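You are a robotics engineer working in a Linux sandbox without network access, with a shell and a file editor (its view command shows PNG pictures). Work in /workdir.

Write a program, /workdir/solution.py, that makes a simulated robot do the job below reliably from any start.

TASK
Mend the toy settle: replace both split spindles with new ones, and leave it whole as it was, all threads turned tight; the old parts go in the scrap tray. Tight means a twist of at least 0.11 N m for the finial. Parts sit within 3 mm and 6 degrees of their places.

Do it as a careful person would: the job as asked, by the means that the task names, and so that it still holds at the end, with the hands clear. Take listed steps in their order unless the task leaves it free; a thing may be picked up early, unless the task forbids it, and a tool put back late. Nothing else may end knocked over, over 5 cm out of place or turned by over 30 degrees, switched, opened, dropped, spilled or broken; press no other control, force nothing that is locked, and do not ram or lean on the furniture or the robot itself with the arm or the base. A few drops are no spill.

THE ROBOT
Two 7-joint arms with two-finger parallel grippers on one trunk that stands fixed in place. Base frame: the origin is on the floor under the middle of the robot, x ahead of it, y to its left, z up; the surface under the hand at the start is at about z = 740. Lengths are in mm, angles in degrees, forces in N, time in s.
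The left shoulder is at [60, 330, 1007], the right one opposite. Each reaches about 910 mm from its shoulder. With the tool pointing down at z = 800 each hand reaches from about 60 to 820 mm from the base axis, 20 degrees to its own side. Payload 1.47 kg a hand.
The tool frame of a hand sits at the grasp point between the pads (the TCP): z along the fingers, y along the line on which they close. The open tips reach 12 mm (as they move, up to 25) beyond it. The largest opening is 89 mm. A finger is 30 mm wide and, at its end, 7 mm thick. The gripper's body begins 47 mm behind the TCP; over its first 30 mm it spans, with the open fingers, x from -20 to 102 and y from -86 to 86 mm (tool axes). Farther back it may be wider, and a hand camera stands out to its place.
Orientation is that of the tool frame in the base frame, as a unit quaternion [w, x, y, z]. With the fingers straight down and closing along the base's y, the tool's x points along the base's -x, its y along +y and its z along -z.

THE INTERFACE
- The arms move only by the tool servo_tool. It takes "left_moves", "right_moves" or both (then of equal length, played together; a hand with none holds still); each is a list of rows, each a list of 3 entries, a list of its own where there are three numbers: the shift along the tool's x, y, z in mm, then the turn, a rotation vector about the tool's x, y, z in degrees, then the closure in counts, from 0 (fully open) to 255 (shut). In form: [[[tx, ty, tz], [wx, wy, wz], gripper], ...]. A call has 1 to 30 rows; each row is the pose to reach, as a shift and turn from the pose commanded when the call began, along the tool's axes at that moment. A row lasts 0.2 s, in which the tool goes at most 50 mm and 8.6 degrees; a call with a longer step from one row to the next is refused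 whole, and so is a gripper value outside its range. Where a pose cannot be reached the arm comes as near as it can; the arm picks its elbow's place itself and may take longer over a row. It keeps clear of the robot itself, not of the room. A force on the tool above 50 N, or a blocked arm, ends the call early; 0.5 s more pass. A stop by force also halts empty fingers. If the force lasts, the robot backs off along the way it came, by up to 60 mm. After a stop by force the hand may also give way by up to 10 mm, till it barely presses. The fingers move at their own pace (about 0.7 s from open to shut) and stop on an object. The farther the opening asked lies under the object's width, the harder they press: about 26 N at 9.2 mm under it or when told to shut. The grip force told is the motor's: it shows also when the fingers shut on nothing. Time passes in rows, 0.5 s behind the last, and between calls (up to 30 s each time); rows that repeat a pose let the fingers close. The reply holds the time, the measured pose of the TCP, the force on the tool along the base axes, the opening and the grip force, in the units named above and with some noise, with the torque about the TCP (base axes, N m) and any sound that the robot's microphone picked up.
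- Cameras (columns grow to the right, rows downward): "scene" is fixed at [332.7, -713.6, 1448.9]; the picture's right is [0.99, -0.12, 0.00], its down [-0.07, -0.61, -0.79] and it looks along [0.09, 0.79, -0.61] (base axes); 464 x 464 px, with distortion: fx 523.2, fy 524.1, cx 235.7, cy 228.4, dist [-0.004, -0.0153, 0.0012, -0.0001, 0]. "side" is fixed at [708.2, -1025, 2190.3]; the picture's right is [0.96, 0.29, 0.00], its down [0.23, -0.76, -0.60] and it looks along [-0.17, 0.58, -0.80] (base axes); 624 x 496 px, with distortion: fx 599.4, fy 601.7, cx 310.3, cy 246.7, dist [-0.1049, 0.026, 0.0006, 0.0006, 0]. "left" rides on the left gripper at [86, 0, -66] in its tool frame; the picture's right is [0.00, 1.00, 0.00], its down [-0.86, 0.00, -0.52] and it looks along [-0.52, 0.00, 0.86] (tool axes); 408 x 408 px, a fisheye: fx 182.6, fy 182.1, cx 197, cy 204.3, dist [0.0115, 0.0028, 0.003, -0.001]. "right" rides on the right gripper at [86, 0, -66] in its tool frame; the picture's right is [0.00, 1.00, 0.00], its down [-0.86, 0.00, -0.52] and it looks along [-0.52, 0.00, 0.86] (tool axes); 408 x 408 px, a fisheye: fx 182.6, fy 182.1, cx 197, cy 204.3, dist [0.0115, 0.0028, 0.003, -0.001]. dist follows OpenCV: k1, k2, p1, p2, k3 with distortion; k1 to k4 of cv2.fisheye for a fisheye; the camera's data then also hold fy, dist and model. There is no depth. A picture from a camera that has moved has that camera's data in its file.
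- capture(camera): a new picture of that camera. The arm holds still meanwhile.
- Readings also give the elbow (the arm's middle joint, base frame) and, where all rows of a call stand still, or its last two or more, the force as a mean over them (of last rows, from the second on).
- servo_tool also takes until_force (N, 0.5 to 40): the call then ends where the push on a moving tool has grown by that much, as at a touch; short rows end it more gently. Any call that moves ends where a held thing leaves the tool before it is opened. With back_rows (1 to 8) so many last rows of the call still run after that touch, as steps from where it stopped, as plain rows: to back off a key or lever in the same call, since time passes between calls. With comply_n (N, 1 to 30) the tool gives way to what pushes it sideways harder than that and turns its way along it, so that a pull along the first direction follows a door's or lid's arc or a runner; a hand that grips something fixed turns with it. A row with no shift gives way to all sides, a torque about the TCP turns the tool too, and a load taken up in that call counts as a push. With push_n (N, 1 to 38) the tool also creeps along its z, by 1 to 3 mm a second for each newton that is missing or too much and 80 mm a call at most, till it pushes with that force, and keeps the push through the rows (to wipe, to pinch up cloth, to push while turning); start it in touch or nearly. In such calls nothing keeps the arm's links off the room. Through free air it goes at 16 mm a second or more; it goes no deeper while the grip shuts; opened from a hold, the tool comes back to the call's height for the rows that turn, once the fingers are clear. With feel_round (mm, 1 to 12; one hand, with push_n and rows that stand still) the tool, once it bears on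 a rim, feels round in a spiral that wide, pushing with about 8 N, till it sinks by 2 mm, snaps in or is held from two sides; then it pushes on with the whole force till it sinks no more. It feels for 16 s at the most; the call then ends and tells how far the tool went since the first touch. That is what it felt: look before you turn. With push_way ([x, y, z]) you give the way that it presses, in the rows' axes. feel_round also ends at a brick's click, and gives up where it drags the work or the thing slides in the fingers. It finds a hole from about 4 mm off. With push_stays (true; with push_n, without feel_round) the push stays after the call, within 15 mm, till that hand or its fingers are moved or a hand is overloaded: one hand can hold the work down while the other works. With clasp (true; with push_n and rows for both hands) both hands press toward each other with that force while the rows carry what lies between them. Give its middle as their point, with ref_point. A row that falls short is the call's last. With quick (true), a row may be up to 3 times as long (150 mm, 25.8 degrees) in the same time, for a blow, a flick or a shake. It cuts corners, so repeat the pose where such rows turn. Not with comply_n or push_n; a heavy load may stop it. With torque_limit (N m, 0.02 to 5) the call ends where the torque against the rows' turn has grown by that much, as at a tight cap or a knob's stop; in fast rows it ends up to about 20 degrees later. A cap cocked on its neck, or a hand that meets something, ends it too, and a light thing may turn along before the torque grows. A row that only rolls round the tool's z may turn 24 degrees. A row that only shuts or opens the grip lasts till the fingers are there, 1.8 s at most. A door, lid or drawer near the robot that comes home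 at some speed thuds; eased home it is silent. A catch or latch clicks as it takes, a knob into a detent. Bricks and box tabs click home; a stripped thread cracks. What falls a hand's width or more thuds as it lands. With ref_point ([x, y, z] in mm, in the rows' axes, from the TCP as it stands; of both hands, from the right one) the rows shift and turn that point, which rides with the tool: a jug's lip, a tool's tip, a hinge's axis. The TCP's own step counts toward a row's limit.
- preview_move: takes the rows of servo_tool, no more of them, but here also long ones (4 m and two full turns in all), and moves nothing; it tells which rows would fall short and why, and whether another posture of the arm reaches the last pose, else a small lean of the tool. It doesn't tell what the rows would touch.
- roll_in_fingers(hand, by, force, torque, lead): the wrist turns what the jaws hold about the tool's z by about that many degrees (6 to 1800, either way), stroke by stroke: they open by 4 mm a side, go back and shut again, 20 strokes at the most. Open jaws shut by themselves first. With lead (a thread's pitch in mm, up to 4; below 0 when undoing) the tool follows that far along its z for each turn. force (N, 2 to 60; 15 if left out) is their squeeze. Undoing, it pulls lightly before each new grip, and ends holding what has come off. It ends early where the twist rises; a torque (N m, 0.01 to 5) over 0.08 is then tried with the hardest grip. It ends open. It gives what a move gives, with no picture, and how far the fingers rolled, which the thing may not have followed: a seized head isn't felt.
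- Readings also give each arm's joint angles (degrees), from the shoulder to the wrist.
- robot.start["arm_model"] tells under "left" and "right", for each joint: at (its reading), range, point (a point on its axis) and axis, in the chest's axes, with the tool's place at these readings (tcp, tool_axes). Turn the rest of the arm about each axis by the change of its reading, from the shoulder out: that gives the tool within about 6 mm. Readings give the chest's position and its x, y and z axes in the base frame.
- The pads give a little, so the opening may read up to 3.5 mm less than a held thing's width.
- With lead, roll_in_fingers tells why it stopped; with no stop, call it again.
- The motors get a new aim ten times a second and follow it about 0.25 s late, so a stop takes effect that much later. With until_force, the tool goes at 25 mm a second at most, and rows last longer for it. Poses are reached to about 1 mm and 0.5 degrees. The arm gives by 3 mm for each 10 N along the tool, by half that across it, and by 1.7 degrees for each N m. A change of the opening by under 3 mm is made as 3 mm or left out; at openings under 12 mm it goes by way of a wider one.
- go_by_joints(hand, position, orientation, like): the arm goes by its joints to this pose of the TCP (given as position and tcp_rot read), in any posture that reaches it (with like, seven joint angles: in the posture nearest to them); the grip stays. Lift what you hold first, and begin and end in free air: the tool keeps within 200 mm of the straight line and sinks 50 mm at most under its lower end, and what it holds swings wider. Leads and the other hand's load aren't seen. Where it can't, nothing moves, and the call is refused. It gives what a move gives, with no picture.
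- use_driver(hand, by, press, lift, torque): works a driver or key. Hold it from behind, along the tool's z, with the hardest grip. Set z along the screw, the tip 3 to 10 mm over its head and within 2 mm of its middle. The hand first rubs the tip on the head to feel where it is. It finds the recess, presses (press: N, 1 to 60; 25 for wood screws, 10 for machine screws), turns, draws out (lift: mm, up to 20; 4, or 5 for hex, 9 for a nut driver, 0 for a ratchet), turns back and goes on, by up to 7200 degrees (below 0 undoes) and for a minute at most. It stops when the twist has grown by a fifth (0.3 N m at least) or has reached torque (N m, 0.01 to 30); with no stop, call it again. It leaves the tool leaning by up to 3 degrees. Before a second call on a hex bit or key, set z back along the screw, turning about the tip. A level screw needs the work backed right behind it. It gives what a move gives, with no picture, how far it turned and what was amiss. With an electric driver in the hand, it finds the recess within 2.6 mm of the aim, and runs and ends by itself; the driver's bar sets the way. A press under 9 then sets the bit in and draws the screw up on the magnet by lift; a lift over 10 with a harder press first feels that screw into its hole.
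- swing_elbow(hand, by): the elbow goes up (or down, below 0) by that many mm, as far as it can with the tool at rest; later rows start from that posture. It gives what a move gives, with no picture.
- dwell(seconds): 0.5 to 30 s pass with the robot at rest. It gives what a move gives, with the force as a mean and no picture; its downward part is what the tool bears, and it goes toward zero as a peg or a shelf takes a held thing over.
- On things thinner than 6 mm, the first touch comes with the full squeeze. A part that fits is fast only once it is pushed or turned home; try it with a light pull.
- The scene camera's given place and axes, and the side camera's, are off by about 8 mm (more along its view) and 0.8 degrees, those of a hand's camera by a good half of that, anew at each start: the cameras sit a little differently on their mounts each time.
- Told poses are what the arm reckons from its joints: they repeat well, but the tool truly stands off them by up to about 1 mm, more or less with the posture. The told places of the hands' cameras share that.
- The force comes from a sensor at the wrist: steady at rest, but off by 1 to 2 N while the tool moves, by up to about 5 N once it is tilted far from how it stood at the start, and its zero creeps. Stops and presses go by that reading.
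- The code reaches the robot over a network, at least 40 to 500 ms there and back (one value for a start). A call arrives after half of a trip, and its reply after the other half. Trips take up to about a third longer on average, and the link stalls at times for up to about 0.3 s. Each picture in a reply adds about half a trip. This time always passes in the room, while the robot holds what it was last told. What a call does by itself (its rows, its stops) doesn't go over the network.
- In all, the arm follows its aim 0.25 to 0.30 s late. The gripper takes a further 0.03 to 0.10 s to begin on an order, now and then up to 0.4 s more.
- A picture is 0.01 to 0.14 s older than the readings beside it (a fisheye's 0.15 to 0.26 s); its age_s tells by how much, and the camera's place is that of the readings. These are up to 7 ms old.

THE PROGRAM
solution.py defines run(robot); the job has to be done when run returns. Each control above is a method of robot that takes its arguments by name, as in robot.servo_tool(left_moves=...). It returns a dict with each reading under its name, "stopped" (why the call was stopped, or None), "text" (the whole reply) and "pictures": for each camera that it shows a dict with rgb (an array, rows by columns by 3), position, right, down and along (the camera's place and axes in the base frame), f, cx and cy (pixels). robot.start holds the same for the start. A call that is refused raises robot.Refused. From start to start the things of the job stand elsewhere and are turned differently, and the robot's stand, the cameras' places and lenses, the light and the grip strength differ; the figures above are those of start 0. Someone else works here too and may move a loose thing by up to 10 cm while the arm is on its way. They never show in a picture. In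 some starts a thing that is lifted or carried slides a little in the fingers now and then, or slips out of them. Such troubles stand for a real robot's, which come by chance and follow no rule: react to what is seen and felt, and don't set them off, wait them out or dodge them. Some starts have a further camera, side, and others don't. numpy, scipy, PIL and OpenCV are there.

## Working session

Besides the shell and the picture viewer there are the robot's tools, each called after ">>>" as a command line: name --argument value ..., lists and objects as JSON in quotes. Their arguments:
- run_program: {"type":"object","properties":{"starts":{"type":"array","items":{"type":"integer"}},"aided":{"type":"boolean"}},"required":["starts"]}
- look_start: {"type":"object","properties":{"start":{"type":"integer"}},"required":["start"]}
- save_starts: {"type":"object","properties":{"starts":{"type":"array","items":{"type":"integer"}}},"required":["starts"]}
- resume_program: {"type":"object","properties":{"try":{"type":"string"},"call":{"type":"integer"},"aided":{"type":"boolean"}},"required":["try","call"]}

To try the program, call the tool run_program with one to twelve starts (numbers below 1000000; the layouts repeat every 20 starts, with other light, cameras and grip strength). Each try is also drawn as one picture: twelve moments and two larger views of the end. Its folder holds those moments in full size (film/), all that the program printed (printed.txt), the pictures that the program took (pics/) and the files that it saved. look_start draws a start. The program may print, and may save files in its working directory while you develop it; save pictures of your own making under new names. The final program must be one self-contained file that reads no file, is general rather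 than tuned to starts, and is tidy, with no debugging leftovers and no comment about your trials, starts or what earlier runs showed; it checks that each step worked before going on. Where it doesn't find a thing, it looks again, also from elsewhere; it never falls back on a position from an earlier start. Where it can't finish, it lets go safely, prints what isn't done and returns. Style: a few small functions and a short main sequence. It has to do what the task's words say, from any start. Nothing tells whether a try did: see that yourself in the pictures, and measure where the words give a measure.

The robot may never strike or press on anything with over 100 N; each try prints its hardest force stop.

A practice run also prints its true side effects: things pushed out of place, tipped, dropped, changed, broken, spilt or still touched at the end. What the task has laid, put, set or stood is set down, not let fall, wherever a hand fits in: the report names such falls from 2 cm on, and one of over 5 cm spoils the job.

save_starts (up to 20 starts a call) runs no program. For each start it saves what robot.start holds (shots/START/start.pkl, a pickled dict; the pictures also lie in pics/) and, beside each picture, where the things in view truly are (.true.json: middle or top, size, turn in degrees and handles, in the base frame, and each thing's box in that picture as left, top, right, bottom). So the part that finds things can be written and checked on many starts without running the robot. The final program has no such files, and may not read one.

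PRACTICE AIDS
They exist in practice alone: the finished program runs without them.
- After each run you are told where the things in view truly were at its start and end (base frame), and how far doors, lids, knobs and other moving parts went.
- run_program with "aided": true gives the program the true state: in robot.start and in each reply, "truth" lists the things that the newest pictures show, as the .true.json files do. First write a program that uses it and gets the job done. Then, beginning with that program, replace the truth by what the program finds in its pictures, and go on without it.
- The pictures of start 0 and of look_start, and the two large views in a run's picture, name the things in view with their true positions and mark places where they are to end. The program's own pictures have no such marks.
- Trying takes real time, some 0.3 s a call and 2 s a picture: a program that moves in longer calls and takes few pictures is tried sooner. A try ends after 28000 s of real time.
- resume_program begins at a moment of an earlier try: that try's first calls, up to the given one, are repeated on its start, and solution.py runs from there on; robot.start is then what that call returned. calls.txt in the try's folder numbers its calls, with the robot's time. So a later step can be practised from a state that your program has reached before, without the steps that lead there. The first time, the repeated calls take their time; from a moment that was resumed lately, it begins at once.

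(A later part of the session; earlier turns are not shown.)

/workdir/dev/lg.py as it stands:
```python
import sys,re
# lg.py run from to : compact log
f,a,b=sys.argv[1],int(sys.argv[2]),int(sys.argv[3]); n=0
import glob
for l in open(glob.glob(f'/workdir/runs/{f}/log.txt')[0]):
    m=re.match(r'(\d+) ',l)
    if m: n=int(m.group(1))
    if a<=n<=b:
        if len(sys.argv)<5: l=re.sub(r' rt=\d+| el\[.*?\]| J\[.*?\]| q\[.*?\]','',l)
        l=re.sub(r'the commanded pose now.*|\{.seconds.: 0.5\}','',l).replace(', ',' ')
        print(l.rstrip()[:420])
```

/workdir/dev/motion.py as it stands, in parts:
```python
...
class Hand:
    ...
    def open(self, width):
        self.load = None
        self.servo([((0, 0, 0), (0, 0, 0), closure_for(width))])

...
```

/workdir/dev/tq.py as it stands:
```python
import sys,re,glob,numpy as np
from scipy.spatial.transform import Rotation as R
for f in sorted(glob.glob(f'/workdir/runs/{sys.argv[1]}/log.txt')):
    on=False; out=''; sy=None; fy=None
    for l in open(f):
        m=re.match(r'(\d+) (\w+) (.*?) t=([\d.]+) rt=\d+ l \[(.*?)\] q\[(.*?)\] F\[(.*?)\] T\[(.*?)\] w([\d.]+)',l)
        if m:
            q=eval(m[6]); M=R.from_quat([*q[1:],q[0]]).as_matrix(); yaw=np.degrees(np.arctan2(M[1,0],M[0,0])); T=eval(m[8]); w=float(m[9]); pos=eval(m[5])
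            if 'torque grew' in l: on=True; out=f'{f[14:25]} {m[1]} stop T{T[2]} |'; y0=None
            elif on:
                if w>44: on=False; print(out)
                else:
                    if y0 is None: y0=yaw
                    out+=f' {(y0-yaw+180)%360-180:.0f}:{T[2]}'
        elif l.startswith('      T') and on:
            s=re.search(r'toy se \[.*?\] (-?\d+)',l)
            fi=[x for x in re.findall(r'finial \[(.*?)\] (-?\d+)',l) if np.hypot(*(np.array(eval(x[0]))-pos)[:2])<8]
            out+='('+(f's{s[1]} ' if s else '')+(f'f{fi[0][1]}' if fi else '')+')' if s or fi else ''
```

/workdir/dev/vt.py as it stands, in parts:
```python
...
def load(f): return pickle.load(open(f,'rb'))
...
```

>>> run_program --starts '[35,36,37,38,39,40,41,42,43,44,28,27]' --aided true

```text
start 35: the program ran to its end; ended at 293 s after 177 calls; force stops 0; side effects: none; picture: runs/020_start35/film.png
truly, at the start (base frame, mm): toy settle seat middle [410.0, 40.0, 841.0], turned -90.0 degrees; cream spindle middle [446.0, 112.0, 867.0], turned -90.0 degrees; cream spindle middle [527.0, 268.0, 805.0], turned -84.0 degrees; cream spindle middle [446.0, 40.0, 867.0], turned -90.0 degrees; cream spindle middle [446.0, 4.0, 867.0], turned -90.0 degrees; cream spindle middle [532.0, 218.0, 805.0], turned -84.0 degrees; crest rail middle [446.0, 40.0, 928.0], turned -90.0 degrees; finial middle [446.0, 148.0, 950.0], turned -90.0 degrees; finial middle [446.0, -68.0, 950.0], turned -90.0 degrees; split spindle middle [446.0, 76.0, 867.0], turned -90.0 degrees; split spindle middle [446.0, -32.0, 867.0], turned -90.0 degrees; scrap top [523.0, -222.0, 745.0], turned -65.0 degrees
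truly, at the end (base frame, mm): toy settle seat middle [409.0, 41.0, 841.0], turned -91.0 degrees; cream spindle middle [446.0, 112.0, 867.0], turned -91.0 degrees; cream spindle middle [527.0, 268.0, 805.0], turned -84.0 degrees; cream spindle middle [445.0, 40.0, 867.0], turned -91.0 degrees; cream spindle middle [444.0, 4.0, 867.0], turned -91.0 degrees; cream spindle middle [532.0, 218.0, 805.0], turned -84.0 degrees; crest rail middle [255.0, 3.0, 752.0], turned -92.0 degrees; finial middle [379.0, 133.0, 844.0], turned 109.0 degrees; finial middle [375.0, -50.0, 844.0], turned 127.0 degrees; split spindle middle [445.0, 76.0, 867.0], turned -91.0 degrees; split spindle middle [444.0, -32.0, 867.0], turned -91.0 degrees; scrap top [523.0, -222.0, 745.0], turned -65.0 degrees; stubby wax brush middle [315.0, -300.0, 783.0], turned -90.0 degrees; brown wax pot middle [355.0, -360.0, 766.0], turned -90.0 degrees; white wax pot middle [355.0, -440.0, 766.0], turned -90.0 degrees; yellow wax pot middle [355.0, -520.0, 766.0], turned -90.0 degrees
   (trouble t=287.3 call 171: a part slipped out of the left hand in go.servo.check_load)
not finished: a part slipped out of the left hand
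t 293.1 calls 177 real 420

start 36: the program ran to its end; ended at 877 s after 490 calls; force stops 0; side effects: none; picture: runs/020_start36/film.png
truly, at the start (base frame, mm): toy settle seat middle [410.0, 40.0, 841.0], turned -90.0 degrees; cream spindle middle [446.0, 112.0, 867.0], turned -90.0 degrees; cream spindle middle [523.0, 293.0, 805.0], turned -89.0 degrees; cream spindle middle [446.0, 40.0, 867.0], turned -90.0 degrees; cream spindle middle [446.0, 4.0, 867.0], turned -90.0 degrees; cream spindle middle [523.0, 243.0, 805.0], turned -89.0 degrees; crest rail middle [446.0, 40.0, 928.0], turned -90.0 degrees; finial middle [446.0, 148.0, 950.0], turned -90.0 degrees; finial middle [446.0, -68.0, 950.0], turned -90.0 degrees; split spindle middle [446.0, 76.0, 867.0], turned -90.0 degrees; split spindle middle [446.0, -32.0, 867.0], turned -90.0 degrees; scrap top [549.0, -211.0, 745.0], turned -78.0 degrees; stubby wax brush middle [315.0, -300.0, 783.0], turned -90.0 degrees; spindle block middle [523.0, 268.0, 753.0], turned -89.0 degrees
truly, at the end (base frame, mm): toy settle seat middle [409.0, 39.0, 841.0], turned -92.0 degrees; cream spindle middle [448.0, 109.0, 867.0], turned -92.0 degrees; cream spindle middle [442.0, -34.0, 867.0], turned -77.0 degrees; cream spindle middle [445.0, 38.0, 867.0], turned -92.0 degrees; cream spindle middle [444.0, 2.0, 867.0], turned -92.0 degrees; cream spindle middle [447.0, 73.0, 867.0], turned -77.0 degrees; crest rail middle [445.0, 38.0, 928.0], turned -92.0 degrees; finial middle [449.0, 146.0, 950.0], turned 22.0 degrees; finial middle [441.0, -70.0, 950.0], turned 19.0 degrees; split spindle middle [541.0, -196.0, 753.0], turned -78.0 degrees; split spindle middle [548.0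, -229.0, 753.0], turned -78.0 degrees; scrap top [549.0, -211.0, 745.0], turned -78.0 degrees; spindle block middle [523.0, 268.0, 753.0], turned -89.0 degrees; scrap tray middle [549.0, -211.0, 755.0], turned -78.0 degrees; stubby wax brush middle [315.0, -300.0, 783.0], turned -90.0 degrees; wooden clothes peg middle [575.0, 358.0, 748.0], turned -88.0 degrees
   (trouble t=702.5 call 397: the left hand was stopped on its way: stopped in row 1 (left hand): the arm was blocked (forearm on something outside); the commanded pose is now the measured one in attempt.put_on_finial.go)
the left hand was stopped on its way: stopped in row 1 (left hand): the arm was blocked (forearm on something outside); the commanded pose is now the measured one; trying again
done
t 876.9 calls 490 real 1127

start 37: the program ran to its end; ended at 121 s after 115 calls; force stops 0; side effects: none; picture: runs/020_start37/film.png
truly, at the start (base frame, mm): toy settle seat middle [460.0, 140.0, 841.0], turned -90.0 degrees; cream spindle middle [496.0, 212.0, 867.0], turned -90.0 degrees; cream spindle middle [540.0, 395.0, 805.0], turned -90.0 degrees; cream spindle middle [496.0, 140.0, 867.0], turned -90.0 degrees; cream spindle middle [496.0, 104.0, 867.0], turned -90.0 degrees; cream spindle middle [540.0, 345.0, 805.0], turned -90.0 degrees; crest rail middle [496.0, 140.0, 928.0], turned -90.0 degrees; finial middle [496.0, 248.0, 950.0], turned -90.0 degrees; finial middle [496.0, 32.0, 950.0], turned -90.0 degrees; split spindle middle [496.0, 176.0, 867.0], turned -90.0 degrees; split spindle middle [496.0, 68.0, 867.0], turned -90.0 degrees; scrap top [606.0, -134.0, 745.0], turned -55.0 degrees; stubby wax brush middle [365.0, -200.0, 783.0], turned -90.0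 degrees; brown wax pot middle [405.0, -260.0, 766.0], turned -90.0 degrees; wax pot lid middle [320.0, -260.0, 746.0], turned -90.0 degrees; spindle block middle [540.0, 370.0, 753.0], turned -90.0 degrees
truly, at the end (base frame, mm): toy settle seat middle [460.0, 140.0, 841.0], turned -90.0 degrees; cream spindle middle [496.0, 212.0, 867.0], turned -90.0 degrees; cream spindle middle [540.0, 395.0, 805.0], turned -90.0 degrees; cream spindle middle [496.0, 140.0, 867.0], turned -90.0 degrees; cream spindle middle [496.0, 104.0, 867.0], turned -90.0 degrees; cream spindle middle [540.0, 345.0, 805.0], turned -90.0 degrees; crest rail middle [496.0, 140.0, 928.0], turned -90.0 degrees; finial middle [496.0, 248.0, 950.0], turned -90.0 degrees; finial middle [496.0, 32.0, 950.0], turned -90.0 degrees; split spindle middle [496.0, 176.0, 867.0], turned -90.0 degrees; split spindle middle [496.0, 68.0, 867.0], turned -90.0 degrees; scrap top [606.0, -134.0, 745.0], turned -55.0 degrees; spindle block middle [540.0, 370.0, 753.0], turned -90.0 degrees; scrap tray middle [606.0, -134.0, 755.0], turned -55.0 degrees; wooden clothes peg middle [625.0, 458.0, 748.0], turned -88.0 degrees; leaflet middle [806.0, 207.0, 873.0], turned -79.0 degrees
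   (trouble t=69.7 call 64: the settle has moved in loosen_finials.take_both_finials.confirm)
the settle has moved; trying again
   (trouble t=84.6 call 79: the settle has moved in loosen_finials.take_both_finials.confirm)
the settle has moved; trying again
   (trouble t=99.3 call 94: the settle has moved in loosen_finials.take_both_finials.confirm)
the settle has moved; trying again
   (trouble t=114.2 call 109: the settle has moved in loosen_finials.take_both_finials.confirm)
not finished: the settle has moved
t 120.3 calls 115 real 150

start 38: the program ran to its end; ended at 795 s after 475 calls; force stops 0; side effects: none; picture: runs/020_start38/film.png
truly, at the start (base frame, mm): toy settle seat middle [410.0, 90.0, 841.0], turned -90.0 degrees; cream spindle middle [446.0, 162.0, 867.0], turned -90.0 degrees; cream spindle middle [513.0, 346.0, 805.0], turned -91.0 degrees; cream spindle middle [446.0, 90.0, 867.0], turned -90.0 degrees; cream spindle middle [446.0, 54.0, 867.0], turned -90.0 degrees; cream spindle middle [512.0, 296.0, 805.0], turned -91.0 degrees; crest rail middle [446.0, 90.0, 928.0], turned -90.0 degrees; finial middle [446.0, 198.0, 950.0], turned -90.0 degrees; finial middle [446.0, -18.0, 950.0], turned -90.0 degrees; split spindle middle [446.0, 126.0, 867.0], turned -90.0 degrees; split spindle middle [446.0, 18.0, 867.0], turned -90.0 degrees; scrap top [498.0, -167.0, 745.0], turned -94.0 degrees; stubby wax brush middle [315.0, -250.0, 783.0], turned -90.0 degrees; scrap tray middle [498.0, -167.0, 755.0], turned -94.0 degrees; brown wax pot middle [355.0, -310.0, 766.0], turned -90.0 degrees
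truly, at the end (base frame, mm): toy settle seat middle [414.0, 92.0, 841.0], turned -91.0 degrees; cream spindle middle [451.0, 163.0, 867.0], turned -91.0 degrees; cream spindle middle [449.0, 19.0, 867.0], turned -76.0 degrees; cream spindle middle [450.0, 91.0, 867.0], turned -91.0 degrees; cream spindle middle [449.0, 55.0, 867.0], turned -90.0 degrees; cream spindle middle [451.0, 127.0, 867.0], turned -76.0 degrees; crest rail middle [450.0, 92.0, 928.0], turned -91.0 degrees; finial middle [451.0, 199.0, 950.0], turned 21.0 degrees; finial middle [448.0, -17.0, 950.0], turned 21.0 degrees; split spindle middle [494.0, -156.0, 753.0], turned -96.0 degrees; split spindle middle [492.0, -184.0, 753.0], turned -95.0 degrees; scrap top [498.0, -167.0, 745.0], turned -94.0 degrees; spindle block middle [513.0, 321.0, 753.0], turned -91.0 degrees; scrap tray middle [498.0, -167.0, 755.0], turned -94.0 degrees; leaflet middle [713.0, 140.0, 873.0], turned -85.0 degrees; stubby wax brush middle [315.0, -250.0, 783.0], turned -90.0 degrees
   (trouble t=312.8 call 193: the settle has moved in attempt.scrap_spindle.confirm)
the settle has moved; trying again
done
t 795.0 calls 475 real 1072

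start 39: the program ran to its end; ended at 367 s after 216 calls; force stops 0; side effects: ws split4 is still touched; picture: runs/020_start39/film.png
truly, at the start (base frame, mm): toy settle seat middle [410.0, 40.0, 841.0], turned -90.0 degrees; cream spindle middle [446.0, 112.0, 867.0], turned -90.0 degrees; cream spindle middle [515.0, 293.0, 805.0], turned -83.0 degrees; cream spindle middle [446.0, 40.0, 867.0], turned -90.0 degrees; cream spindle middle [446.0, 4.0, 867.0], turned -90.0 degrees; cream spindle middle [522.0, 243.0, 805.0], turned -83.0 degrees; crest rail middle [446.0, 40.0, 928.0], turned -90.0 degrees; finial middle [446.0, 148.0, 950.0], turned -90.0 degrees; finial middle [446.0, -68.0, 950.0], turned -90.0 degrees; split spindle middle [446.0, 76.0, 867.0], turned -90.0 degrees; split spindle middle [446.0, -32.0, 867.0], turned -90.0 degrees; scrap top [495.0, -228.0, 745.0], turned -84.0 degrees; stubby wax brush middle [315.0, -300.0, 783.0], turned -90.0 degrees; scrap tray middle [495.0, -228.0, 755.0], turned -84.0 degrees; brown wax pot middle [355.0, -360.0, 766.0], turned -90.0 degrees; spindle block middle [519.0, 268.0, 753.0], turned -83.0 degrees
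truly, at the end (base frame, mm): toy settle seat middle [409.0, 40.0, 841.0], turned -89.0 degrees; cream spindle middle [444.0, 112.0, 867.0], turned -90.0 degrees; cream spindle middle [515.0, 293.0, 805.0], turned -83.0 degrees; cream spindle middle [445.0, 41.0, 867.0], turned -89.0 degrees; cream spindle middle [445.0, 5.0, 867.0], turned -89.0 degrees; cream spindle middle [522.0, 243.0, 805.0], turned -83.0 degrees; crest rail middle [264.0, -60.0, 760.0], turned -90.0 degrees; finial middle [376.0, 131.0, 844.0], turned 102.0 degrees; finial middle [378.0, -52.0, 844.0], turned 132.0 degrees; split spindle middle [444.0, 77.0, 867.0], turned -89.0 degrees; split spindle middle [478.0, -235.0, 1028.0], turned -86.0 degrees; scrap top [495.0, -228.0, 745.0], turned -84.0 degrees; scrap tray middle [495.0, -228.0, 755.0], turned -84.0 degrees; spindle block middle [519.0, 268.0, 753.0], turned -83.0 degrees; stubby wax brush middle [315.0, -300.0, 783.0], turned -90.0 degrees; brown wax pot middle [355.0, -360.0, 766.0], turned -90.0 degrees
   (trouble t=345.3 call 205: the right hand did not reach [ 498. -244.  870.] in attempt.scrap_spindle.go)
the right hand did not reach [ 498. -244.  870.]; trying again
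   (trouble t=360.3 call 210: the right hand did not reach [ 487. -234. 1055.] in attempt.draw_back.go)
not finished: the right hand did not reach [ 487. -234. 1055.]
t 366.3 calls 216 real 513

start 40: the program ran to its end; ended at 377 s after 221 calls; force stops 0; side effects: ws split4 is still touched; picture: runs/020_start40/film.png
truly, at the start (base frame, mm): toy settle seat middle [410.0, 40.0, 841.0], turned -90.0 degrees; cream spindle middle [446.0, 112.0, 867.0], turned -90.0 degrees; cream spindle middle [490.0, 295.0, 805.0], turned -90.0 degrees; cream spindle middle [446.0, 40.0, 867.0], turned -90.0 degrees; cream spindle middle [446.0, 4.0, 867.0], turned -90.0 degrees; cream spindle middle [490.0, 245.0, 805.0], turned -90.0 degrees; crest rail middle [446.0, 40.0, 928.0], turned -90.0 degrees; finial middle [446.0, 148.0, 950.0], turned -90.0 degrees; finial middle [446.0, -68.0, 950.0], turned -90.0 degrees; split spindle middle [446.0, 76.0, 867.0], turned -90.0 degrees; split spindle middle [446.0, -32.0, 867.0], turned -90.0 degrees; scrap top [517.0, -221.0, 745.0], turned -75.0 degrees; stubby wax brush middle [315.0, -300.0, 783.0], turned -90.0 degrees; scrap tray middle [517.0, -221.0, 755.0], turned -75.0 degrees; brown wax pot middle [355.0, -360.0, 766.0], turned -90.0 degrees
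truly, at the end (base frame, mm): toy settle seat middle [409.0, 38.0, 841.0], turned -90.0 degrees; cream spindle middle [445.0, 110.0, 867.0], turned -90.0 degrees; cream spindle middle [490.0, 295.0, 805.0], turned -90.0 degrees; cream spindle middle [445.0, 38.0, 867.0], turned -90.0 degrees; cream spindle middle [445.0, 2.0, 867.0], turned -90.0 degrees; cream spindle middle [490.0, 245.0, 805.0], turned -90.0 degrees; crest rail middle [263.0, -60.0, 760.0], turned -90.0 degrees; finial middle [377.0, 129.0, 844.0], turned 112.0 degrees; finial middle [376.0, -53.0, 844.0], turned 130.0 degrees; split spindle middle [445.0, 74.0, 867.0], turned -90.0 degrees; split spindle middle [484.0, -225.0, 1017.0], turned -84.0 degrees; scrap top [517.0, -221.0, 745.0], turned -75.0 degrees; scrap tray middle [517.0, -221.0, 755.0], turned -75.0 degrees; stubby wax brush middle [315.0, -300.0, 783.0], turned -90.0 degrees; spindle block middle [490.0, 270.0, 753.0], turned -90.0 degrees; brown wax pot middle [355.0, -360.0, 766.0], turned -90.0 degrees
   (trouble t=356.6 call 210: the right hand did not reach [ 521. -236.  870.] in attempt.scrap_spindle.go)
the right hand did not reach [ 521. -236.  870.]; trying again
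   (trouble t=370.2 call 215: the right hand did not reach [ 492. -223. 1055.] in attempt.draw_back.go)
not finished: the right hand did not reach [ 492. -223. 1055.]
t 376.2 calls 221 real 505

start 41: the program ran to its end; ended at 815 s after 476 calls; force stops 0; side effects: none; picture: runs/020_start41/film.png
truly, at the start (base frame, mm): toy settle seat middle [410.0, 40.0, 841.0], turned -90.0 degrees; cream spindle middle [446.0, 112.0, 867.0], turned -90.0 degrees; cream spindle middle [511.0, 286.0, 805.0], turned -84.0 degrees; cream spindle middle [446.0, 40.0, 867.0], turned -90.0 degrees; cream spindle middle [446.0, 4.0, 867.0], turned -90.0 degrees; cream spindle middle [516.0, 236.0, 805.0], turned -84.0 degrees; crest rail middle [446.0, 40.0, 928.0], turned -90.0 degrees; finial middle [446.0, 148.0, 950.0], turned -90.0 degrees; finial middle [446.0, -68.0, 950.0], turned -90.0 degrees; split spindle middle [446.0, 76.0, 867.0], turned -90.0 degrees; split spindle middle [446.0, -32.0, 867.0], turned -90.0 degrees; scrap top [517.0, -249.0, 745.0], turned -101.0 degrees; stubby wax brush middle [315.0, -300.0, 783.0], turned -90.0 degrees; spindle block middle [513.0, 261.0, 753.0], turned -84.0 degrees; brown wax pot middle [355.0, -360.0, 766.0], turned -90.0 degrees; scrap tray middle [517.0, -249.0, 755.0], turned -101.0 degrees
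truly, at the end (base frame, mm): toy settle seat middle [412.0, 38.0, 841.0], turned -91.0 degrees; cream spindle middle [450.0, 109.0, 867.0], turned -92.0 degrees; cream spindle middle [446.0, -34.0, 867.0], turned -77.0 degrees; cream spindle middle [448.0, 38.0, 867.0], turned -91.0 degrees; cream spindle middle [447.0, 2.0, 867.0], turned -91.0 degrees; cream spindle middle [449.0, 73.0, 867.0], turned -76.0 degrees; crest rail middle [448.0, 38.0, 928.0], turned -91.0 degrees; finial middle [451.0, 145.0, 950.0], turned 5.0 degrees; finial middle [446.0, -70.0, 950.0], turned 29.0 degrees; split spindle middle [518.0, -233.0, 753.0], turned -101.0 degrees; split spindle middle [511.0, -263.0, 753.0], turned -101.0 degrees; scrap top [517.0, -249.0, 745.0], turned -101.0 degrees; spindle block middle [513.0, 261.0, 753.0], turned -84.0 degrees; scrap tray middle [517.0, -249.0, 755.0], turned -101.0 degrees; stubby wax brush middle [315.0, -300.0, 783.0], turned -90.0 degrees; leaflet middle [773.0, 134.0, 873.0], turned -83.0 degrees
done
t 815.3 calls 476 real 1021

start 42: the program ran to its end; ended at 900 s after 462 calls; force stops 0; side effects: none; picture: runs/020_start42/film.png
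truly, at the start (base frame, mm): toy settle seat middle [410.0, 40.0, 841.0], turned -90.0 degrees; cream spindle middle [446.0, 112.0, 867.0], turned -90.0 degrees; cream spindle middle [511.0, 289.0, 805.0], turned -88.0 degrees; cream spindle middle [446.0, 40.0, 867.0], turned -90.0 degrees; cream spindle middle [446.0, 4.0, 867.0], turned -90.0 degrees; cream spindle middle [513.0, 239.0, 805.0], turned -88.0 degrees; crest rail middle [446.0, 40.0, 928.0], turned -90.0 degrees; finial middle [446.0, 148.0, 950.0], turned -90.0 degrees; finial middle [446.0, -68.0, 950.0], turned -90.0 degrees; split spindle middle [446.0, 76.0, 867.0], turned -90.0 degrees; split spindle middle [446.0, -32.0, 867.0], turned -90.0 degrees; scrap top [540.0, -211.0, 745.0], turned -98.0 degrees; stubby wax brush middle [315.0, -300.0, 783.0], turned -90.0 degrees; brown wax pot middle [355.0, -360.0, 766.0], turned -90.0 degrees; scrap tray middle [540.0, -211.0, 755.0], turned -98.0 degrees
truly, at the end (base frame, mm): toy settle seat middle [411.0, 39.0, 841.0], turned -89.0 degrees; cream spindle middle [446.0, 112.0, 867.0], turned -89.0 degrees; cream spindle middle [448.0, -32.0, 867.0], turned -74.0 degrees; cream spindle middle [447.0, 40.0, 867.0], turned -89.0 degrees; cream spindle middle [447.0, 4.0, 867.0], turned -89.0 degrees; cream spindle middle [447.0, 76.0, 867.0], turned -75.0 degrees; crest rail middle [447.0, 40.0, 928.0], turned -89.0 degrees; finial middle [446.0, 148.0, 950.0], turned 13.0 degrees; finial middle [448.0, -68.0, 950.0], turned 20.0 degrees; split spindle middle [539.0, -195.0, 753.0], turned -98.0 degrees; split spindle middle [533.0, -228.0, 753.0], turned -98.0 degrees; scrap top [540.0, -211.0, 745.0], turned -98.0 degrees; spindle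 block middle [513.0, 264.0, 753.0], turned -87.0 degrees; scrap tray middle [540.0, -211.0, 755.0], turned -98.0 degrees; stubby wax brush middle [315.0, -300.0, 783.0], turned -90.0 degrees; wooden clothes peg middle [575.0, 358.0, 748.0], turned -88.0 degrees
done
t 899.9 calls 462 real 1157

start 43: the program ran to its end; ended at 361 s after 216 calls; force stops 0; side effects: ws split4 is still touched; picture: runs/020_start43/film.png
truly, at the start (base frame, mm): toy settle seat middle [410.0, 40.0, 841.0], turned -90.0 degrees; cream spindle middle [446.0, 112.0, 867.0], turned -90.0 degrees; cream spindle middle [523.0, 281.0, 805.0], turned -84.0 degrees; cream spindle middle [446.0, 40.0, 867.0], turned -90.0 degrees; cream spindle middle [446.0, 4.0, 867.0], turned -90.0 degrees; cream spindle middle [528.0, 232.0, 805.0], turned -84.0 degrees; crest rail middle [446.0, 40.0, 928.0], turned -90.0 degrees; finial middle [446.0, 148.0, 950.0], turned -90.0 degrees; finial middle [446.0, -68.0, 950.0], turned -90.0 degrees; split spindle middle [446.0, 76.0, 867.0], turned -90.0 degrees; split spindle middle [446.0, -32.0, 867.0], turned -90.0 degrees; scrap top [575.0, -246.0, 745.0], turned -70.0 degrees
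truly, at the end (base frame, mm): toy settle seat middle [408.0, 40.0, 841.0], turned -90.0 degrees; cream spindle middle [445.0, 111.0, 867.0], turned -90.0 degrees; cream spindle middle [523.0, 281.0, 805.0], turned -84.0 degrees; cream spindle middle [444.0, 40.0, 867.0], turned -90.0 degrees; cream spindle middle [444.0, 4.0, 867.0], turned -90.0 degrees; cream spindle middle [528.0, 232.0, 805.0], turned -84.0 degrees; crest rail middle [262.0, -57.0, 760.0], turned -91.0 degrees; finial middle [377.0, 131.0, 844.0], turned 97.0 degrees; finial middle [375.0, -52.0, 844.0], turned 129.0 degrees; split spindle middle [444.0, 75.0, 867.0], turned -90.0 degrees; split spindle middle [539.0, -254.0, 964.0], turned -88.0 degrees; scrap top [575.0, -246.0, 745.0], turned -70.0 degrees; scrap tray middle [575.0, -246.0, 755.0], turned -70.0 degrees; stubby wax brush middle [315.0, -300.0, 783.0], turned -90.0 degrees; brown wax pot middle [355.0, -360.0, 766.0], turned -90.0 degrees; spindle block middle [525.0, 256.0, 753.0], turned -84.0 degrees
   (trouble t=348.4 call 206: the right hand did not reach [ 580. -261.  870.] in attempt.scrap_spindle.go)
the right hand did not reach [ 580. -261.  870.]; trying again
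   (trouble t=354.8 call 210: the right hand did not reach [ 550. -251. 1055.] in attempt.draw_back.go)
not finished: the right hand did not reach [ 550. -251. 1055.]
t 360.7 calls 216 real 518

start 44: the program ran to its end; ended at 793 s after 468 calls; force stops 0; side effects: none; picture: runs/020_start44/film.png
truly, at the start (base frame, mm): toy settle seat middle [460.0, 40.0, 841.0], turned -90.0 degrees; cream spindle middle [496.0, 112.0, 867.0], turned -90.0 degrees; cream spindle middle [560.0, 299.0, 805.0], turned -81.0 degrees; cream spindle middle [496.0, 40.0, 867.0], turned -90.0 degrees; cream spindle middle [496.0, 4.0, 867.0], turned -90.0 degrees; cream spindle middle [568.0, 250.0, 805.0], turned -81.0 degrees; crest rail middle [496.0, 40.0, 928.0], turned -90.0 degrees; finial middle [496.0, 148.0, 950.0], turned -90.0 degrees; finial middle [496.0, -68.0, 950.0], turned -90.0 degrees; split spindle middle [496.0, 76.0, 867.0], turned -90.0 degrees; split spindle middle [496.0, -32.0, 867.0], turned -90.0 degrees; scrap top [614.0, -244.0, 745.0], turned -97.0 degrees; stubby wax brush middle [365.0, -300.0, 783.0], turned -90.0 degrees; spindle block middle [564.0, 274.0, 753.0], turned -81.0 degrees
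truly, at the end (base frame, mm): toy settle seat middle [460.0, 40.0, 841.0], turned -91.0 degrees; cream spindle middle [497.0, 111.0, 867.0], turned -91.0 degrees; cream spindle middle [494.0, -32.0, 867.0], turned -77.0 degrees; cream spindle middle [496.0, 40.0, 867.0], turned -91.0 degrees; cream spindle middle [495.0, 4.0, 867.0], turned -91.0 degrees; cream spindle middle [496.0, 75.0, 867.0], turned -77.0 degrees; crest rail middle [495.0, 39.0, 928.0], turned -91.0 degrees; finial middle [498.0, 147.0, 950.0], turned 19.0 degrees; finial middle [493.0, -69.0, 950.0], turned 24.0 degrees; split spindle middle [613.0, -231.0, 753.0], turned -96.0 degrees; split spindle middle [609.0, -261.0, 753.0], turned -97.0 degrees; scrap top [614.0, -244.0, 745.0], turned -97.0 degrees; spindle block middle [564.0, 274.0, 753.0], turned -81.0 degrees; leaflet middle [791.0, 99.0, 873.0], turned -103.0 degrees; scrap tray middle [614.0, -244.0, 755.0], turned -97.0 degrees; stubby wax brush middle [365.0, -300.0, 783.0], turned -90.0 degrees
done
t 792.8 calls 468 real 1032

start 28: the program ran to its end; ended at 521 s after 307 calls; force stops 0; side effects: none; picture: runs/020_start28/film.png
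truly, at the start (base frame, mm): toy settle seat middle [510.0, 40.0, 841.0], turned -90.0 degrees; cream spindle middle [546.0, 112.0, 867.0], turned -90.0 degrees; cream spindle middle [590.0, 295.0, 805.0], turned -90.0 degrees; cream spindle middle [546.0, 40.0, 867.0], turned -90.0 degrees; cream spindle middle [546.0, 4.0, 867.0], turned -90.0 degrees; cream spindle middle [590.0, 245.0, 805.0], turned -90.0 degrees; crest rail middle [546.0, 40.0, 928.0], turned -90.0 degrees; finial middle [546.0, 148.0, 950.0], turned -90.0 degrees; finial middle [546.0, -68.0, 950.0], turned -90.0 degrees; split spindle middle [546.0, 76.0, 867.0], turned -90.0 degrees; split spindle middle [546.0, -32.0, 867.0], turned -90.0 degrees; scrap top [674.0, -229.0, 745.0], turned -103.0 degrees; stubby wax brush middle [415.0, -300.0, 783.0], turned -90.0 degrees; brown wax pot middle [455.0, -360.0, 766.0], turned -90.0 degrees; wax pot lid middle [370.0, -360.0, 746.0], turned -90.0 degrees
truly, at the end (base frame, mm): toy settle seat middle [511.0, 41.0, 841.0], turned -89.0 degrees; cream spindle middle [546.0, 113.0, 867.0], turned -89.0 degrees; cream spindle middle [548.0, -30.0, 867.0], turned -74.0 degrees; cream spindle middle [547.0, 41.0, 867.0], turned -89.0 degrees; cream spindle middle [547.0, 6.0, 867.0], turned -89.0 degrees; cream spindle middle [619.0, 16.0, 748.0], turned 15.0 degrees; crest rail middle [368.0, -61.0, 760.0], turned -89.0 degrees; finial middle [479.0, 132.0, 844.0], turned 107.0 degrees; finial middle [478.0, -51.0, 844.0], turned 125.0 degrees; split spindle middle [675.0, -212.0, 753.0], turned -102.0 degrees; split spindle middle [666.0, -244.0, 753.0], turned -103.0 degrees; scrap top [674.0, -229.0, 745.0], turned -103.0 degrees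; leaflet middle [824.0, 115.0, 873.0], turned -94.0 degrees; spindle block middle [590.0, 270.0, 753.0], turned -90.0 degrees; stubby wax brush middle [415.0, -300.0, 783.0], turned -90.0 degrees; brown wax pot middle [455.0, -360.0, 766.0], turned -90.0 degrees
   (trouble t=514.1 call 301: a part slipped out of the left hand in go.servo.check_load)
not finished: a part slipped out of the left hand
t 520.3 calls 307 real 692

start 27: the program ran to its end; ended at 439 s after 253 calls; force stops 0; side effects: ws split1 is still touched; picture: runs/020_start27/film.png
truly, at the start (base frame, mm): toy settle seat middle [460.0, 40.0, 841.0], turned -90.0 degrees; cream spindle middle [496.0, 112.0, 867.0], turned -90.0 degrees; cream spindle middle [540.0, 295.0, 805.0], turned -90.0 degrees; cream spindle middle [496.0, 40.0, 867.0], turned -90.0 degrees; cream spindle middle [496.0, 4.0, 867.0], turned -90.0 degrees; cream spindle middle [540.0, 245.0, 805.0], turned -90.0 degrees; crest rail middle [496.0, 40.0, 928.0], turned -90.0 degrees; finial middle [496.0, 148.0, 950.0], turned -90.0 degrees; finial middle [496.0, -68.0, 950.0], turned -90.0 degrees; split spindle middle [496.0, 76.0, 867.0], turned -90.0 degrees; split spindle middle [496.0, -32.0, 867.0], turned -90.0 degrees; scrap top [558.0, -253.0, 745.0], turned -97.0 degrees
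truly, at the end (base frame, mm): toy settle seat middle [456.0, 34.0, 841.0], turned -89.0 degrees; cream spindle middle [490.0, 107.0, 867.0], turned -73.0 degrees; cream spindle middle [540.0, 295.0, 805.0], turned -90.0 degrees; cream spindle middle [492.0, 34.0, 867.0], turned -73.0 degrees; cream spindle middle [493.0, -1.0, 867.0], turned -89.0 degrees; cream spindle middle [540.0, 245.0, 805.0], turned -90.0 degrees; crest rail middle [316.0, -60.0, 760.0], turned -90.0 degrees; finial middle [424.0, 125.0, 844.0], turned 110.0 degrees; finial middle [427.0, -57.0, 844.0], turned 129.0 degrees; split spindle middle [514.0, -230.0, 1038.0], turned -97.0 degrees; split spindle middle [552.0, -268.0, 753.0], turned -96.0 degrees; scrap top [558.0, -253.0, 745.0], turned -97.0 degrees; scrap tray middle [558.0, -253.0, 755.0], turned -97.0 degrees; spindle block middle [540.0, 270.0, 753.0], turned -90.0 degrees; stubby wax brush middle [365.0, -300.0, 783.0], turned -90.0 degrees; brown wax pot middle [405.0, -360.0, 766.0], turned -90.0 degrees
   (trouble t=390.4 call 230: the right hand did not reach [440.  76. 935.] in scrap_spindle.shift.go)
the right hand did not reach [440.  76. 935.]; trying again
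   (trouble t=417.7 call 237: the right hand did not reach [ 528. -249. 1055.] in hover.travel.go)
the right hand did not reach [ 528. -249. 1055.]; trying again
   (trouble t=428.2 call 242: the right hand did not reach [ 528. -249. 1051.] in hover.travel.go)
the right hand did not reach [ 528. -249. 1051.]; trying again
   (trouble t=433.0 call 247: the right hand did not reach [ 528. -249. 1055.] in hover.travel.go)
not finished: the right hand did not reach [ 528. -249. 1055.]
t 439.0 calls 253 real 581
```

```bash
cd /workdir; python3 dev/lg.py 020_start39 194 207 1 | grep -v '^      ' | sed 's/ rt=[0-9]*//; s/ F\[.*\] w/ w/; s/ q\[[^]]*\]//' | cut -c1-330; echo; python3 dev/lg.py 020_start27 221 232 1 | grep -v '^      ' | sed 's/ rt=[0-9]*//; s/ F\[.*\] w/ w/; s/ q\[[^]]*\]//' | cut -c1-330; echo; python3 dev/lg.py 020_start36 388 399 1 | grep -v '^      ' | sed 's/ rt=[0-9]*//; s/ F\[.*\] w/ w/; s/ q\[[^]]*\]//' | cut -c1-330; python3 dev/lg.py 020_start37 52 65 | grep fit;  python3 dev/lg.py 020_start38 186 200 | grep -v '^[0-9]' | cut -c1-200
```

```text
194 servo  t=318.6 r [434.1 -32.6 878.2] w14.8/24.5 el[-100.9 -117.9 1141.0] J[-41.4 -61.7 95.9 155.3 -11.0 -13.1 86.9] head pan tilt: [2.2 54.8]
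195 servo {'until_force': 5} t=320.3 r [434.1 -32.7 899.8] w14.8/24.9 el[-103.1 -132.0 1157.0] J[-38.8 -58.9 91.5 155.5 -12.2 -10.6 84.0] head pan tilt: [2.2 54.8]
196 servo  t=322.1 r [388.7 -33.4 934.3] w14.8/24.5 el[-145.8 -196.1 1175.0] J[-20.8 -56.7 80.6 159.8 -11.6 0.4 81.0] head pan tilt: [2.2 54.8]
197 servo  t=326.0 r [389.4 -160.6 930.0] w14.8/25.4 el[-96.7 -304.1 1258.9] J[1.3 -40.3 34.4 166.6 -111.7 12.9 144.8] head pan tilt: [2.2 54.8]
198 servo  t=332.7 r [464.2 -230.8 930.8] w14.8/25.0 el[235.9 -166.8 1184.0] J[-125.0 -50.1 105.8 89.8 -135.9 -86.5 149.9] head pan tilt: [2.2 54.8]
199 dwell  t=333.8 r [464.2 -230.9 930.8] w14.8/25.0 el[235.9 -166.8 1184.0] J[-125.0 -50.1 105.8 89.8 -135.9 -86.5 149.9] head pan tilt: [2.2 54.8]
200 capture right snap_028_scrap_spindle.hover.find
201 servo  t=340.7 r [464.1 -229.7 930.7] w14.8/25.4 el[242.0 -277.0 1235.9] J[-161.6 -29.6 172.3 85.7 -175.4 -74.7 -175.0] head pan tilt: [2.2 54.8]
202 servo  t=341.9 r [472.0 -231.8 915.1] w14.8/24.4 el[252.2 -275.0 1228.0] J[-161.6 -32.0 171.5 84.7 -174.7 -73.4 -176.0] right hand out of reach approached as far as the arm can: row 3 (row 3: joint 3 5 7 at its end (1 is at the shoulder); short by 18.0 mm and 1.0 degrees) | head pan tilt: [2.2 54.8]
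203 servo  t=343.2 r [477.8 -232.2 904.0] w14.8/24.7 el[259.9 -272.9 1220.1] J[-161.8 -34.1 171.0 83.3 -174.0 -73.2 -176.3] right hand out of reach approached as far as the arm can: row 3 (row 3: joint 3 5 7 at its end (1 is at the shoulder); short by 14.0 mm and 1.0 degrees) | head pan tilt: [2.2 54.8]
204 servo  t=344.2 r [482.6 -233.5 895.1] w14.8/24.4 el[263.9 -272.9 1216.1] J[-162.2 -35.3 171.2 82.8 -174.1 -72.2 -176.4] right hand out of reach approached as far as the arm can: row 2 (row 2: joint 3 5 7 at its end (1 is at the shoulder); short by 21.0 mm and 2.0 degrees) | head pan tilt: [2.2 54.8]
205 servo  t=345.3 r [486.8 -233.8 889.2] w14.8/25.1 el[268.0 -273.1 1211.8] J[-162.6 -36.5 171.5 81.9 -174.1 -71.9 -176.5] right hand out of reach approached as far as the arm can: row 2 (row 2: joint 3 5 7 at its end (1 is at the shoulder); short by 17.0 mm and 2.0 degrees) | head pan tilt: [2.2 54.8]
!!! TROUBLE ('the right hand did not reach [ 498. -244.  870.]',) in attempt.scrap_spindle.go
206 servo  t=351.9 r [486.5 -234.1 889.7] w14.8/24.8 el[262.0 -156.0 1138.9] J[-128.1 -61.0 102.4 87.0 -125.8 -88.9 146.9] head pan tilt: [2.2 54.8]
207 servo  t=357.0 r [485.2 -233.9 1034.3] w14.8/25.4 el[252.9 -252.1 1220.0] J[-149.9 -35.7 145.6 64.2 -161.8 -94.9 175.1] right hand out of reach approached as far as the arm can: row 22 (row 22: joint 6 7 at its end (1 is at the shoulder); short by 7.0 mm and 0.0 degrees) | head pan tilt: [2.2 54.8]

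221 dwell  t=373.2 r [442.9 77.2 915.3] w26.4/0.1 el[-41.1 -64.1 1095.0] J[-58.6 -72.0 93.6 101.1 -148.2 -29.7 -132.2]
222 capture right snap_032_attempt.scrap_spindle
223 servo {'until_force': 5} t=376.4 r [485.1 76.6 878.1] w26.4/0.1 el[-7.1 -49.0 1079.0] J[-66.2 -74.3 98.2 97.4 -145.7 -25.3 -132.9]
224 servo  t=377.9 r [485.1 76.6 878.2] w14.7/27.6 el[-7.1 -49.0 1079.0] J[-66.2 -74.3 98.2 97.4 -145.7 -25.3 -132.9]
225 servo {'until_force': 5} t=379.6 r [485.1 76.4 900.1] w14.7/28.0 el[-6.1 -52.2 1091.2] J[-66.0 -72.1 96.6 97.1 -146.7 -26.6 -134.2]
226 servo  t=386.1 r [485.6 76.0 899.9] w14.7/28.3 el[6.6 -42.9 948.1] J[-70.0 -105.5 67.3 105.1 -90.4 -54.4 175.0] right hand out of reach approached as far as the arm can: row 29 (row 29: joint 7 at its end (1 is at the shoulder); short by 0.0 mm and 4.0 degrees)
227 servo  t=387.2 r [483.2 76.2 900.9] w14.7/27.7 el[5.0 -44.0 946.2] J[-69.6 -106.0 67.0 105.8 -89.9 -54.7 175.2] right hand out of reach approached as far as the arm can: row 2 (row 2: joint 7 at its end (1 is at the shoulder); short by 5.0 mm and 1.0 degrees)
228 servo  t=388.2 r [481.6 75.7 901.6] w14.7/28.0 el[7.1 -44.2 942.0] J[-70.0 -106.9 66.0 106.2 -88.6 -56.2 174.8] right hand out of reach approached as far as the arm can: row 2 (row 2: joint 7 at its end (1 is at the shoulder); short by 12.0 mm and 4.0 degrees)
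229 servo  t=389.3 r [481.7 75.7 901.7] w14.7/28.2 el[7.1 -44.2 942.0] J[-70.0 -106.9 66.0 106.2 -88.7 -56.2 174.8] right hand out of reach approached as far as the arm can: row 2 (row 2: joint 7 at its end (1 is at the shoulder); short by 12.0 mm and 4.0 degrees)
230 servo  t=390.4 r [480.5 75.6 902.7] w14.7/28.4 el[-0.0 -43.9 951.1] J[-68.5 -104.8 67.9 106.7 -90.4 -53.7 174.9] right hand out of reach approached as far as the arm can: row 2 (row 2: joint 7 at its end (1 is at the shoulder); short by 12.0 mm and 4.0 degrees)
!!! TROUBLE ('the right hand did not reach [440.  76. 935.]',) in scrap_spindle.shift.go
231 servo  t=397.3 r [480.7 75.1 903.2] w14.7/27.1 el[-5.9 -58.1 1107.9] J[-65.7 -67.9 101.3 97.2 -160.1 -24.6 -137.8]
232 servo  t=402.8 r [480.4 75.8 1054.1] w14.7/28.0 el[9.9 -84.0 1167.1] J[-66.4 -56.9 89.6 87.2 -159.1 -38.1 -152.5]

388 servo  t=690.4 l [444.0 -69.2 962.8] w40.0/0.0 el[258.1 314.2 1229.2] J[-10.0 38.1 74.5 94.8 -37.9 76.8 -25.9]
389 servo  t=691.5 l [443.2 -68.4 1009.6] w40.0/0.0 el[249.0 311.1 1236.0] J[-9.7 36.4 76.9 89.1 -35.8 83.1 -27.4]
390 servo  t=692.4 l [443.3 -68.9 1010.1] w45.2/0.0 el[248.8 310.1 1236.0] J[-9.6 36.4 76.9 89.0 -35.8 83.1 -27.4]
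391 servo  t=693.9 l [443.9 -69.0 1009.3] w45.2/0.1 el[286.0 321.0 1201.0] J[-11.0 48.3 88.5 87.3 -48.6 91.1 -105.1]
392 servo  t=695.6 l [376.1 131.3 1005.0] w45.2/0.1 el[211.1 517.9 1180.8] J[-61.9 59.1 121.3 126.6 -47.3 92.7 -105.6]
393 swing {'by': 150} t=697.6 l [375.3 116.1 1003.5] w45.2/0.1 el[181.1 496.0 1223.0] J[-66.7 48.1 120.7 126.6 -39.7 84.4 -111.4] left hand out of reach approached as far as the arm can: row 1 | the left forearm leant on something up to 42 N | stops so far: 1 | stopped (left hand): the arm was blocked; the commanded pose is now 
394 dwell  t=698.8 l [375.3 116.1 1003.5] w45.2/0.1 el[181.0 496.2 1222.2] J[-66.7 48.2 120.7 126.6 -39.7 84.4 -111.4] stops so far: 1
395 capture left snap_057_put_on_finial.hover.find
396 servo  t=700.6 l [378.3 115.7 898.7] w45.2/0.1 el[197.9 496.0 1212.0] J[-63.8 48.5 107.0 137.0 -49.1 70.2 -108.6] stops so far: 1
397 servo  t=702.5 l [375.2 107.5 896.5] w45.2/0.3 el[200.9 490.0 1213.8] J[-62.3 48.0 106.5 137.1 -49.5 69.3 -108.2] the left forearm leant on something up to 52 N | hardest press of base trunk or arm so far: 51 N | stops so far: 2 | stopped in row 1 (left hand): the arm was blocked (forearm on something outside); the commanded
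!!! TROUBLE ('the left hand was stopped on its way: stopped in row 1 (left hand): the arm was blocked (forearm on something outside); the commanded pose is now the measured one',) in attempt.put_on_finial.go
398 servo  t=704.8 l [374.9 108.2 1054.8] w45.2/0.0 el[183.0 483.9 1231.1] J[-64.1 46.4 124.1 118.7 -36.9 90.9 -112.7] hardest press of base trunk or arm so far: 51 N | stops so far: 2
399 servo  t=705.7 l [374.7 107.7 1054.9] w45.2/0.1 el[183.0 483.0 1231.0] J[-64.0 46.3 124.1 118.6 -36.8 90.9 -112.7] hardest press of base trunk or arm so far: 51 N | stops so far: 2
      fit seen_in SETTLE [458.4 139.6 740.0] [-0.0 0.0 -0.3] 0.53
      fit seen_in SETTLE [458.4 139.6 740.0] [-0.0 0.0 -0.3] 0.53
      fit seen_in SETTLE [458.5 163.4 740.0] [-0.0 -0.0 -0.3] 0.38
      fit seen_in SETTLE [458.4 139.6 740.0] [-0.0 0.0 -0.3] 0.53
      fit seen_in SETTLE [461.8 139.2 740.0] [0.0 0.0 -0.5] 0.51
      fit seen_in SETTLE [461.8 139.2 740.0] [0.0 0.0 -0.5] 0.51
      fit seen_in SETTLE [461.8 139.2 740.0] [0.0 0.0 -0.5] 0.51
      fit seen_in SETTLE [461.5 114.9 740.0] [0.0 0.0 -0.6] 0.31
      fit confirm SETTLE [458.5 139.8 740.0] [-0.0 0.0 -0.4] 0.52
      T scrap  [498 -167 755] -94 0
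      fit seen_in SEAT [412.1 89.3 740.0] [0.0 -0.0 -0.7] 0.83
      fit seen_in SEAT [412.1 89.3 740.0] [0.0 0.0 -0.7] 0.83
      fit seen_in SEAT [386.4 89.7 740.0] [0.0 -0.0 -0.6] 0.40
      fit confirm SEAT [410.8 92.1 740.0] [0.0 -0.0 -0.4] 0.39
!!! TROUBLE ('the settle has moved',) in attempt.scrap_spindle.confirm
      T scrap  [498 -167 755] -94 0
      fit seen_in SEAT [412.1 89.4 740.0] [0.0 -0.0 -0.8] 0.85
      fit seen_in SEAT [412.1 89.4 740.0] [0.0 0.0 -0.8] 0.85
      fit seen_in SEAT [386.2 89.8 740.0] [0.0 -0.0 -0.7] 0.38
```

```bash
cd /workdir/dev; python3 - <<'E'
import pickle,numpy as np
np.set_printoptions(precision=3,suppress=True,linewidth=200)
S=pickle.load(open('../shots/0/start.pkl','rb')); AM=S['arm_model']
for h in AM:
    print(h)
    for k,v in AM[h].items(): print(' ',k,np.array(v).tolist())
for i in (3,7,12):
    S=pickle.load(open(f'../shots/{i}/start.pkl','rb')); print(S['chest position'],S['chest axes'],S['arm_model']['left']['point'][:2],S['arm_model']['left']['at'],S['left_joint angles'])
E
grep -h -m2 -i "go_by\|previ" ../runs/0[01]*/calls.txt | head -5; python3 tq.py '020*'
```

```text
left
  at [54.93, -28.84, -18.53, 111.43, -8.98, 96.09, -142.36]
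  range [[-175.0, 175.0], [-116.0, 118.0], [-175.0, 175.0], [-3.0, 181.0], [-175.0, 175.0], [-95.0, 178.0], [-175.0, 175.0]]
  point [[60.0, 330.0, 0.0], [60.0, 330.0, 0.0], [-21.2, 445.7, 256.7], [17.5, 419.6, 280.7], [288.1, 226.0, 393.0], [288.1, 226.0, 393.0], [348.4, 179.8, 295.9]]
  axis [[0.0, 0.0, -1.0], [0.8185, 0.5745, 0.0], [0.2771, -0.3948, -0.876], [0.6161, 0.7726, -0.1533], [-0.7876, 0.6071, -0.1056], [0.6104, 0.7921, 0.0019], [-0.0007, -0.0018, 1.0]]
  slides [False, False, False, False, False, False, False]
  tcp [348.5, 180.1, 146.1]
  tool_axes [[-1.0, -0.0004, -0.0007], [-0.0004, 1.0, 0.0018], [0.0007, 0.0018, -1.0]]
right
  at [60.8, -21.75, -21.38, 103.99, -7.85, 96.32, -140.01]
  range [[-175.0, 175.0], [-116.0, 118.0], [-175.0, 175.0], [-3.0, 181.0], [-175.0, 175.0], [-95.0, 178.0], [-175.0, 175.0]]
  point [[60.0, -330.0, 0.0], [60.0, -330.0, 0.0], [7.0, -424.8, 272.1], [45.9, -394.5, 290.3], [307.1, -189.3, 404.3], [307.1, -189.3, 404.3], [365.4, -140.6, 307.3]]
  axis [[0.0, 0.0, 1.0], [-0.8729, 0.4878, 0.0], [-0.1808, -0.3235, 0.9288], [-0.6478, 0.7498, 0.1351], [0.7618, 0.6383, 0.1102], [-0.6422, 0.7666, -0.0006], [0.0005, -0.0004, -1.0]]
  slides [False, False, False, False, False, False, False]
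  tcp [365.5, -140.6, 157.5]
  tool_axes [[-1.0, 0.0006, -0.0005], [0.0006, 1.0, -0.0004], [0.0005, -0.0004, -1.0]]
[-0.1, 0.1, 1006.8] [[1.0, -0.0002, 0.0], [0.0002, 1.0, 0.0], [0.0, 0.0, 1.0]] [[60.0, 330.0, 0.0], [60.0, 330.0, 0.0]] [56.71, -24.2, -19.07, 113.28, -7.7, 89.75, -140.75] [56.7, -24.2, -19.1, 113.3, -7.7, 89.8, -140.7]
[-0.0, -0.0, 1007.1] [[1.0, -0.0002, 0.0], [0.0002, 1.0, 0.0], [0.0, 0.0, 1.0]] [[60.0, 330.0, 0.0], [60.0, 330.0, 0.0]] [66.11, -20.58, -25.0, 97.68, -8.73, 101.0, -139.16] [66.1, -20.6, -25.0, 97.7, -8.7, 101.0, -139.2]
[-0.1, -0.1, 1007.2] [[1.0, -0.0002, 0.0], [0.0002, 1.0, 0.0], [0.0, 0.0, 1.0]] [[60.0, 330.0, 0.0], [60.0, 330.0, 0.0]] [60.56, -31.91, -22.84, 119.17, -11.84, 90.67, -139.27] [60.6, -31.9, -22.8, 119.2, -11.8, 90.7, -139.3]
020_start36 387 stop T-0.05 |(s-92 f46) 0:0.01 0:0.01
020_start38 394 stop T-0.02 |(s-90 f33) 0:0.02(s-90 ) 0:0.01
020_start41 383 stop T-0.06 |(s-91 f50) 0:-0.02 0:-0.01
020_start42 386 stop T-0.12 |(s-89 f23) 0:0.0(f24) 0:0.0
020_start44 385 stop T-0.12 |(s-91 f34) 0:0.0 -0:0.01
```

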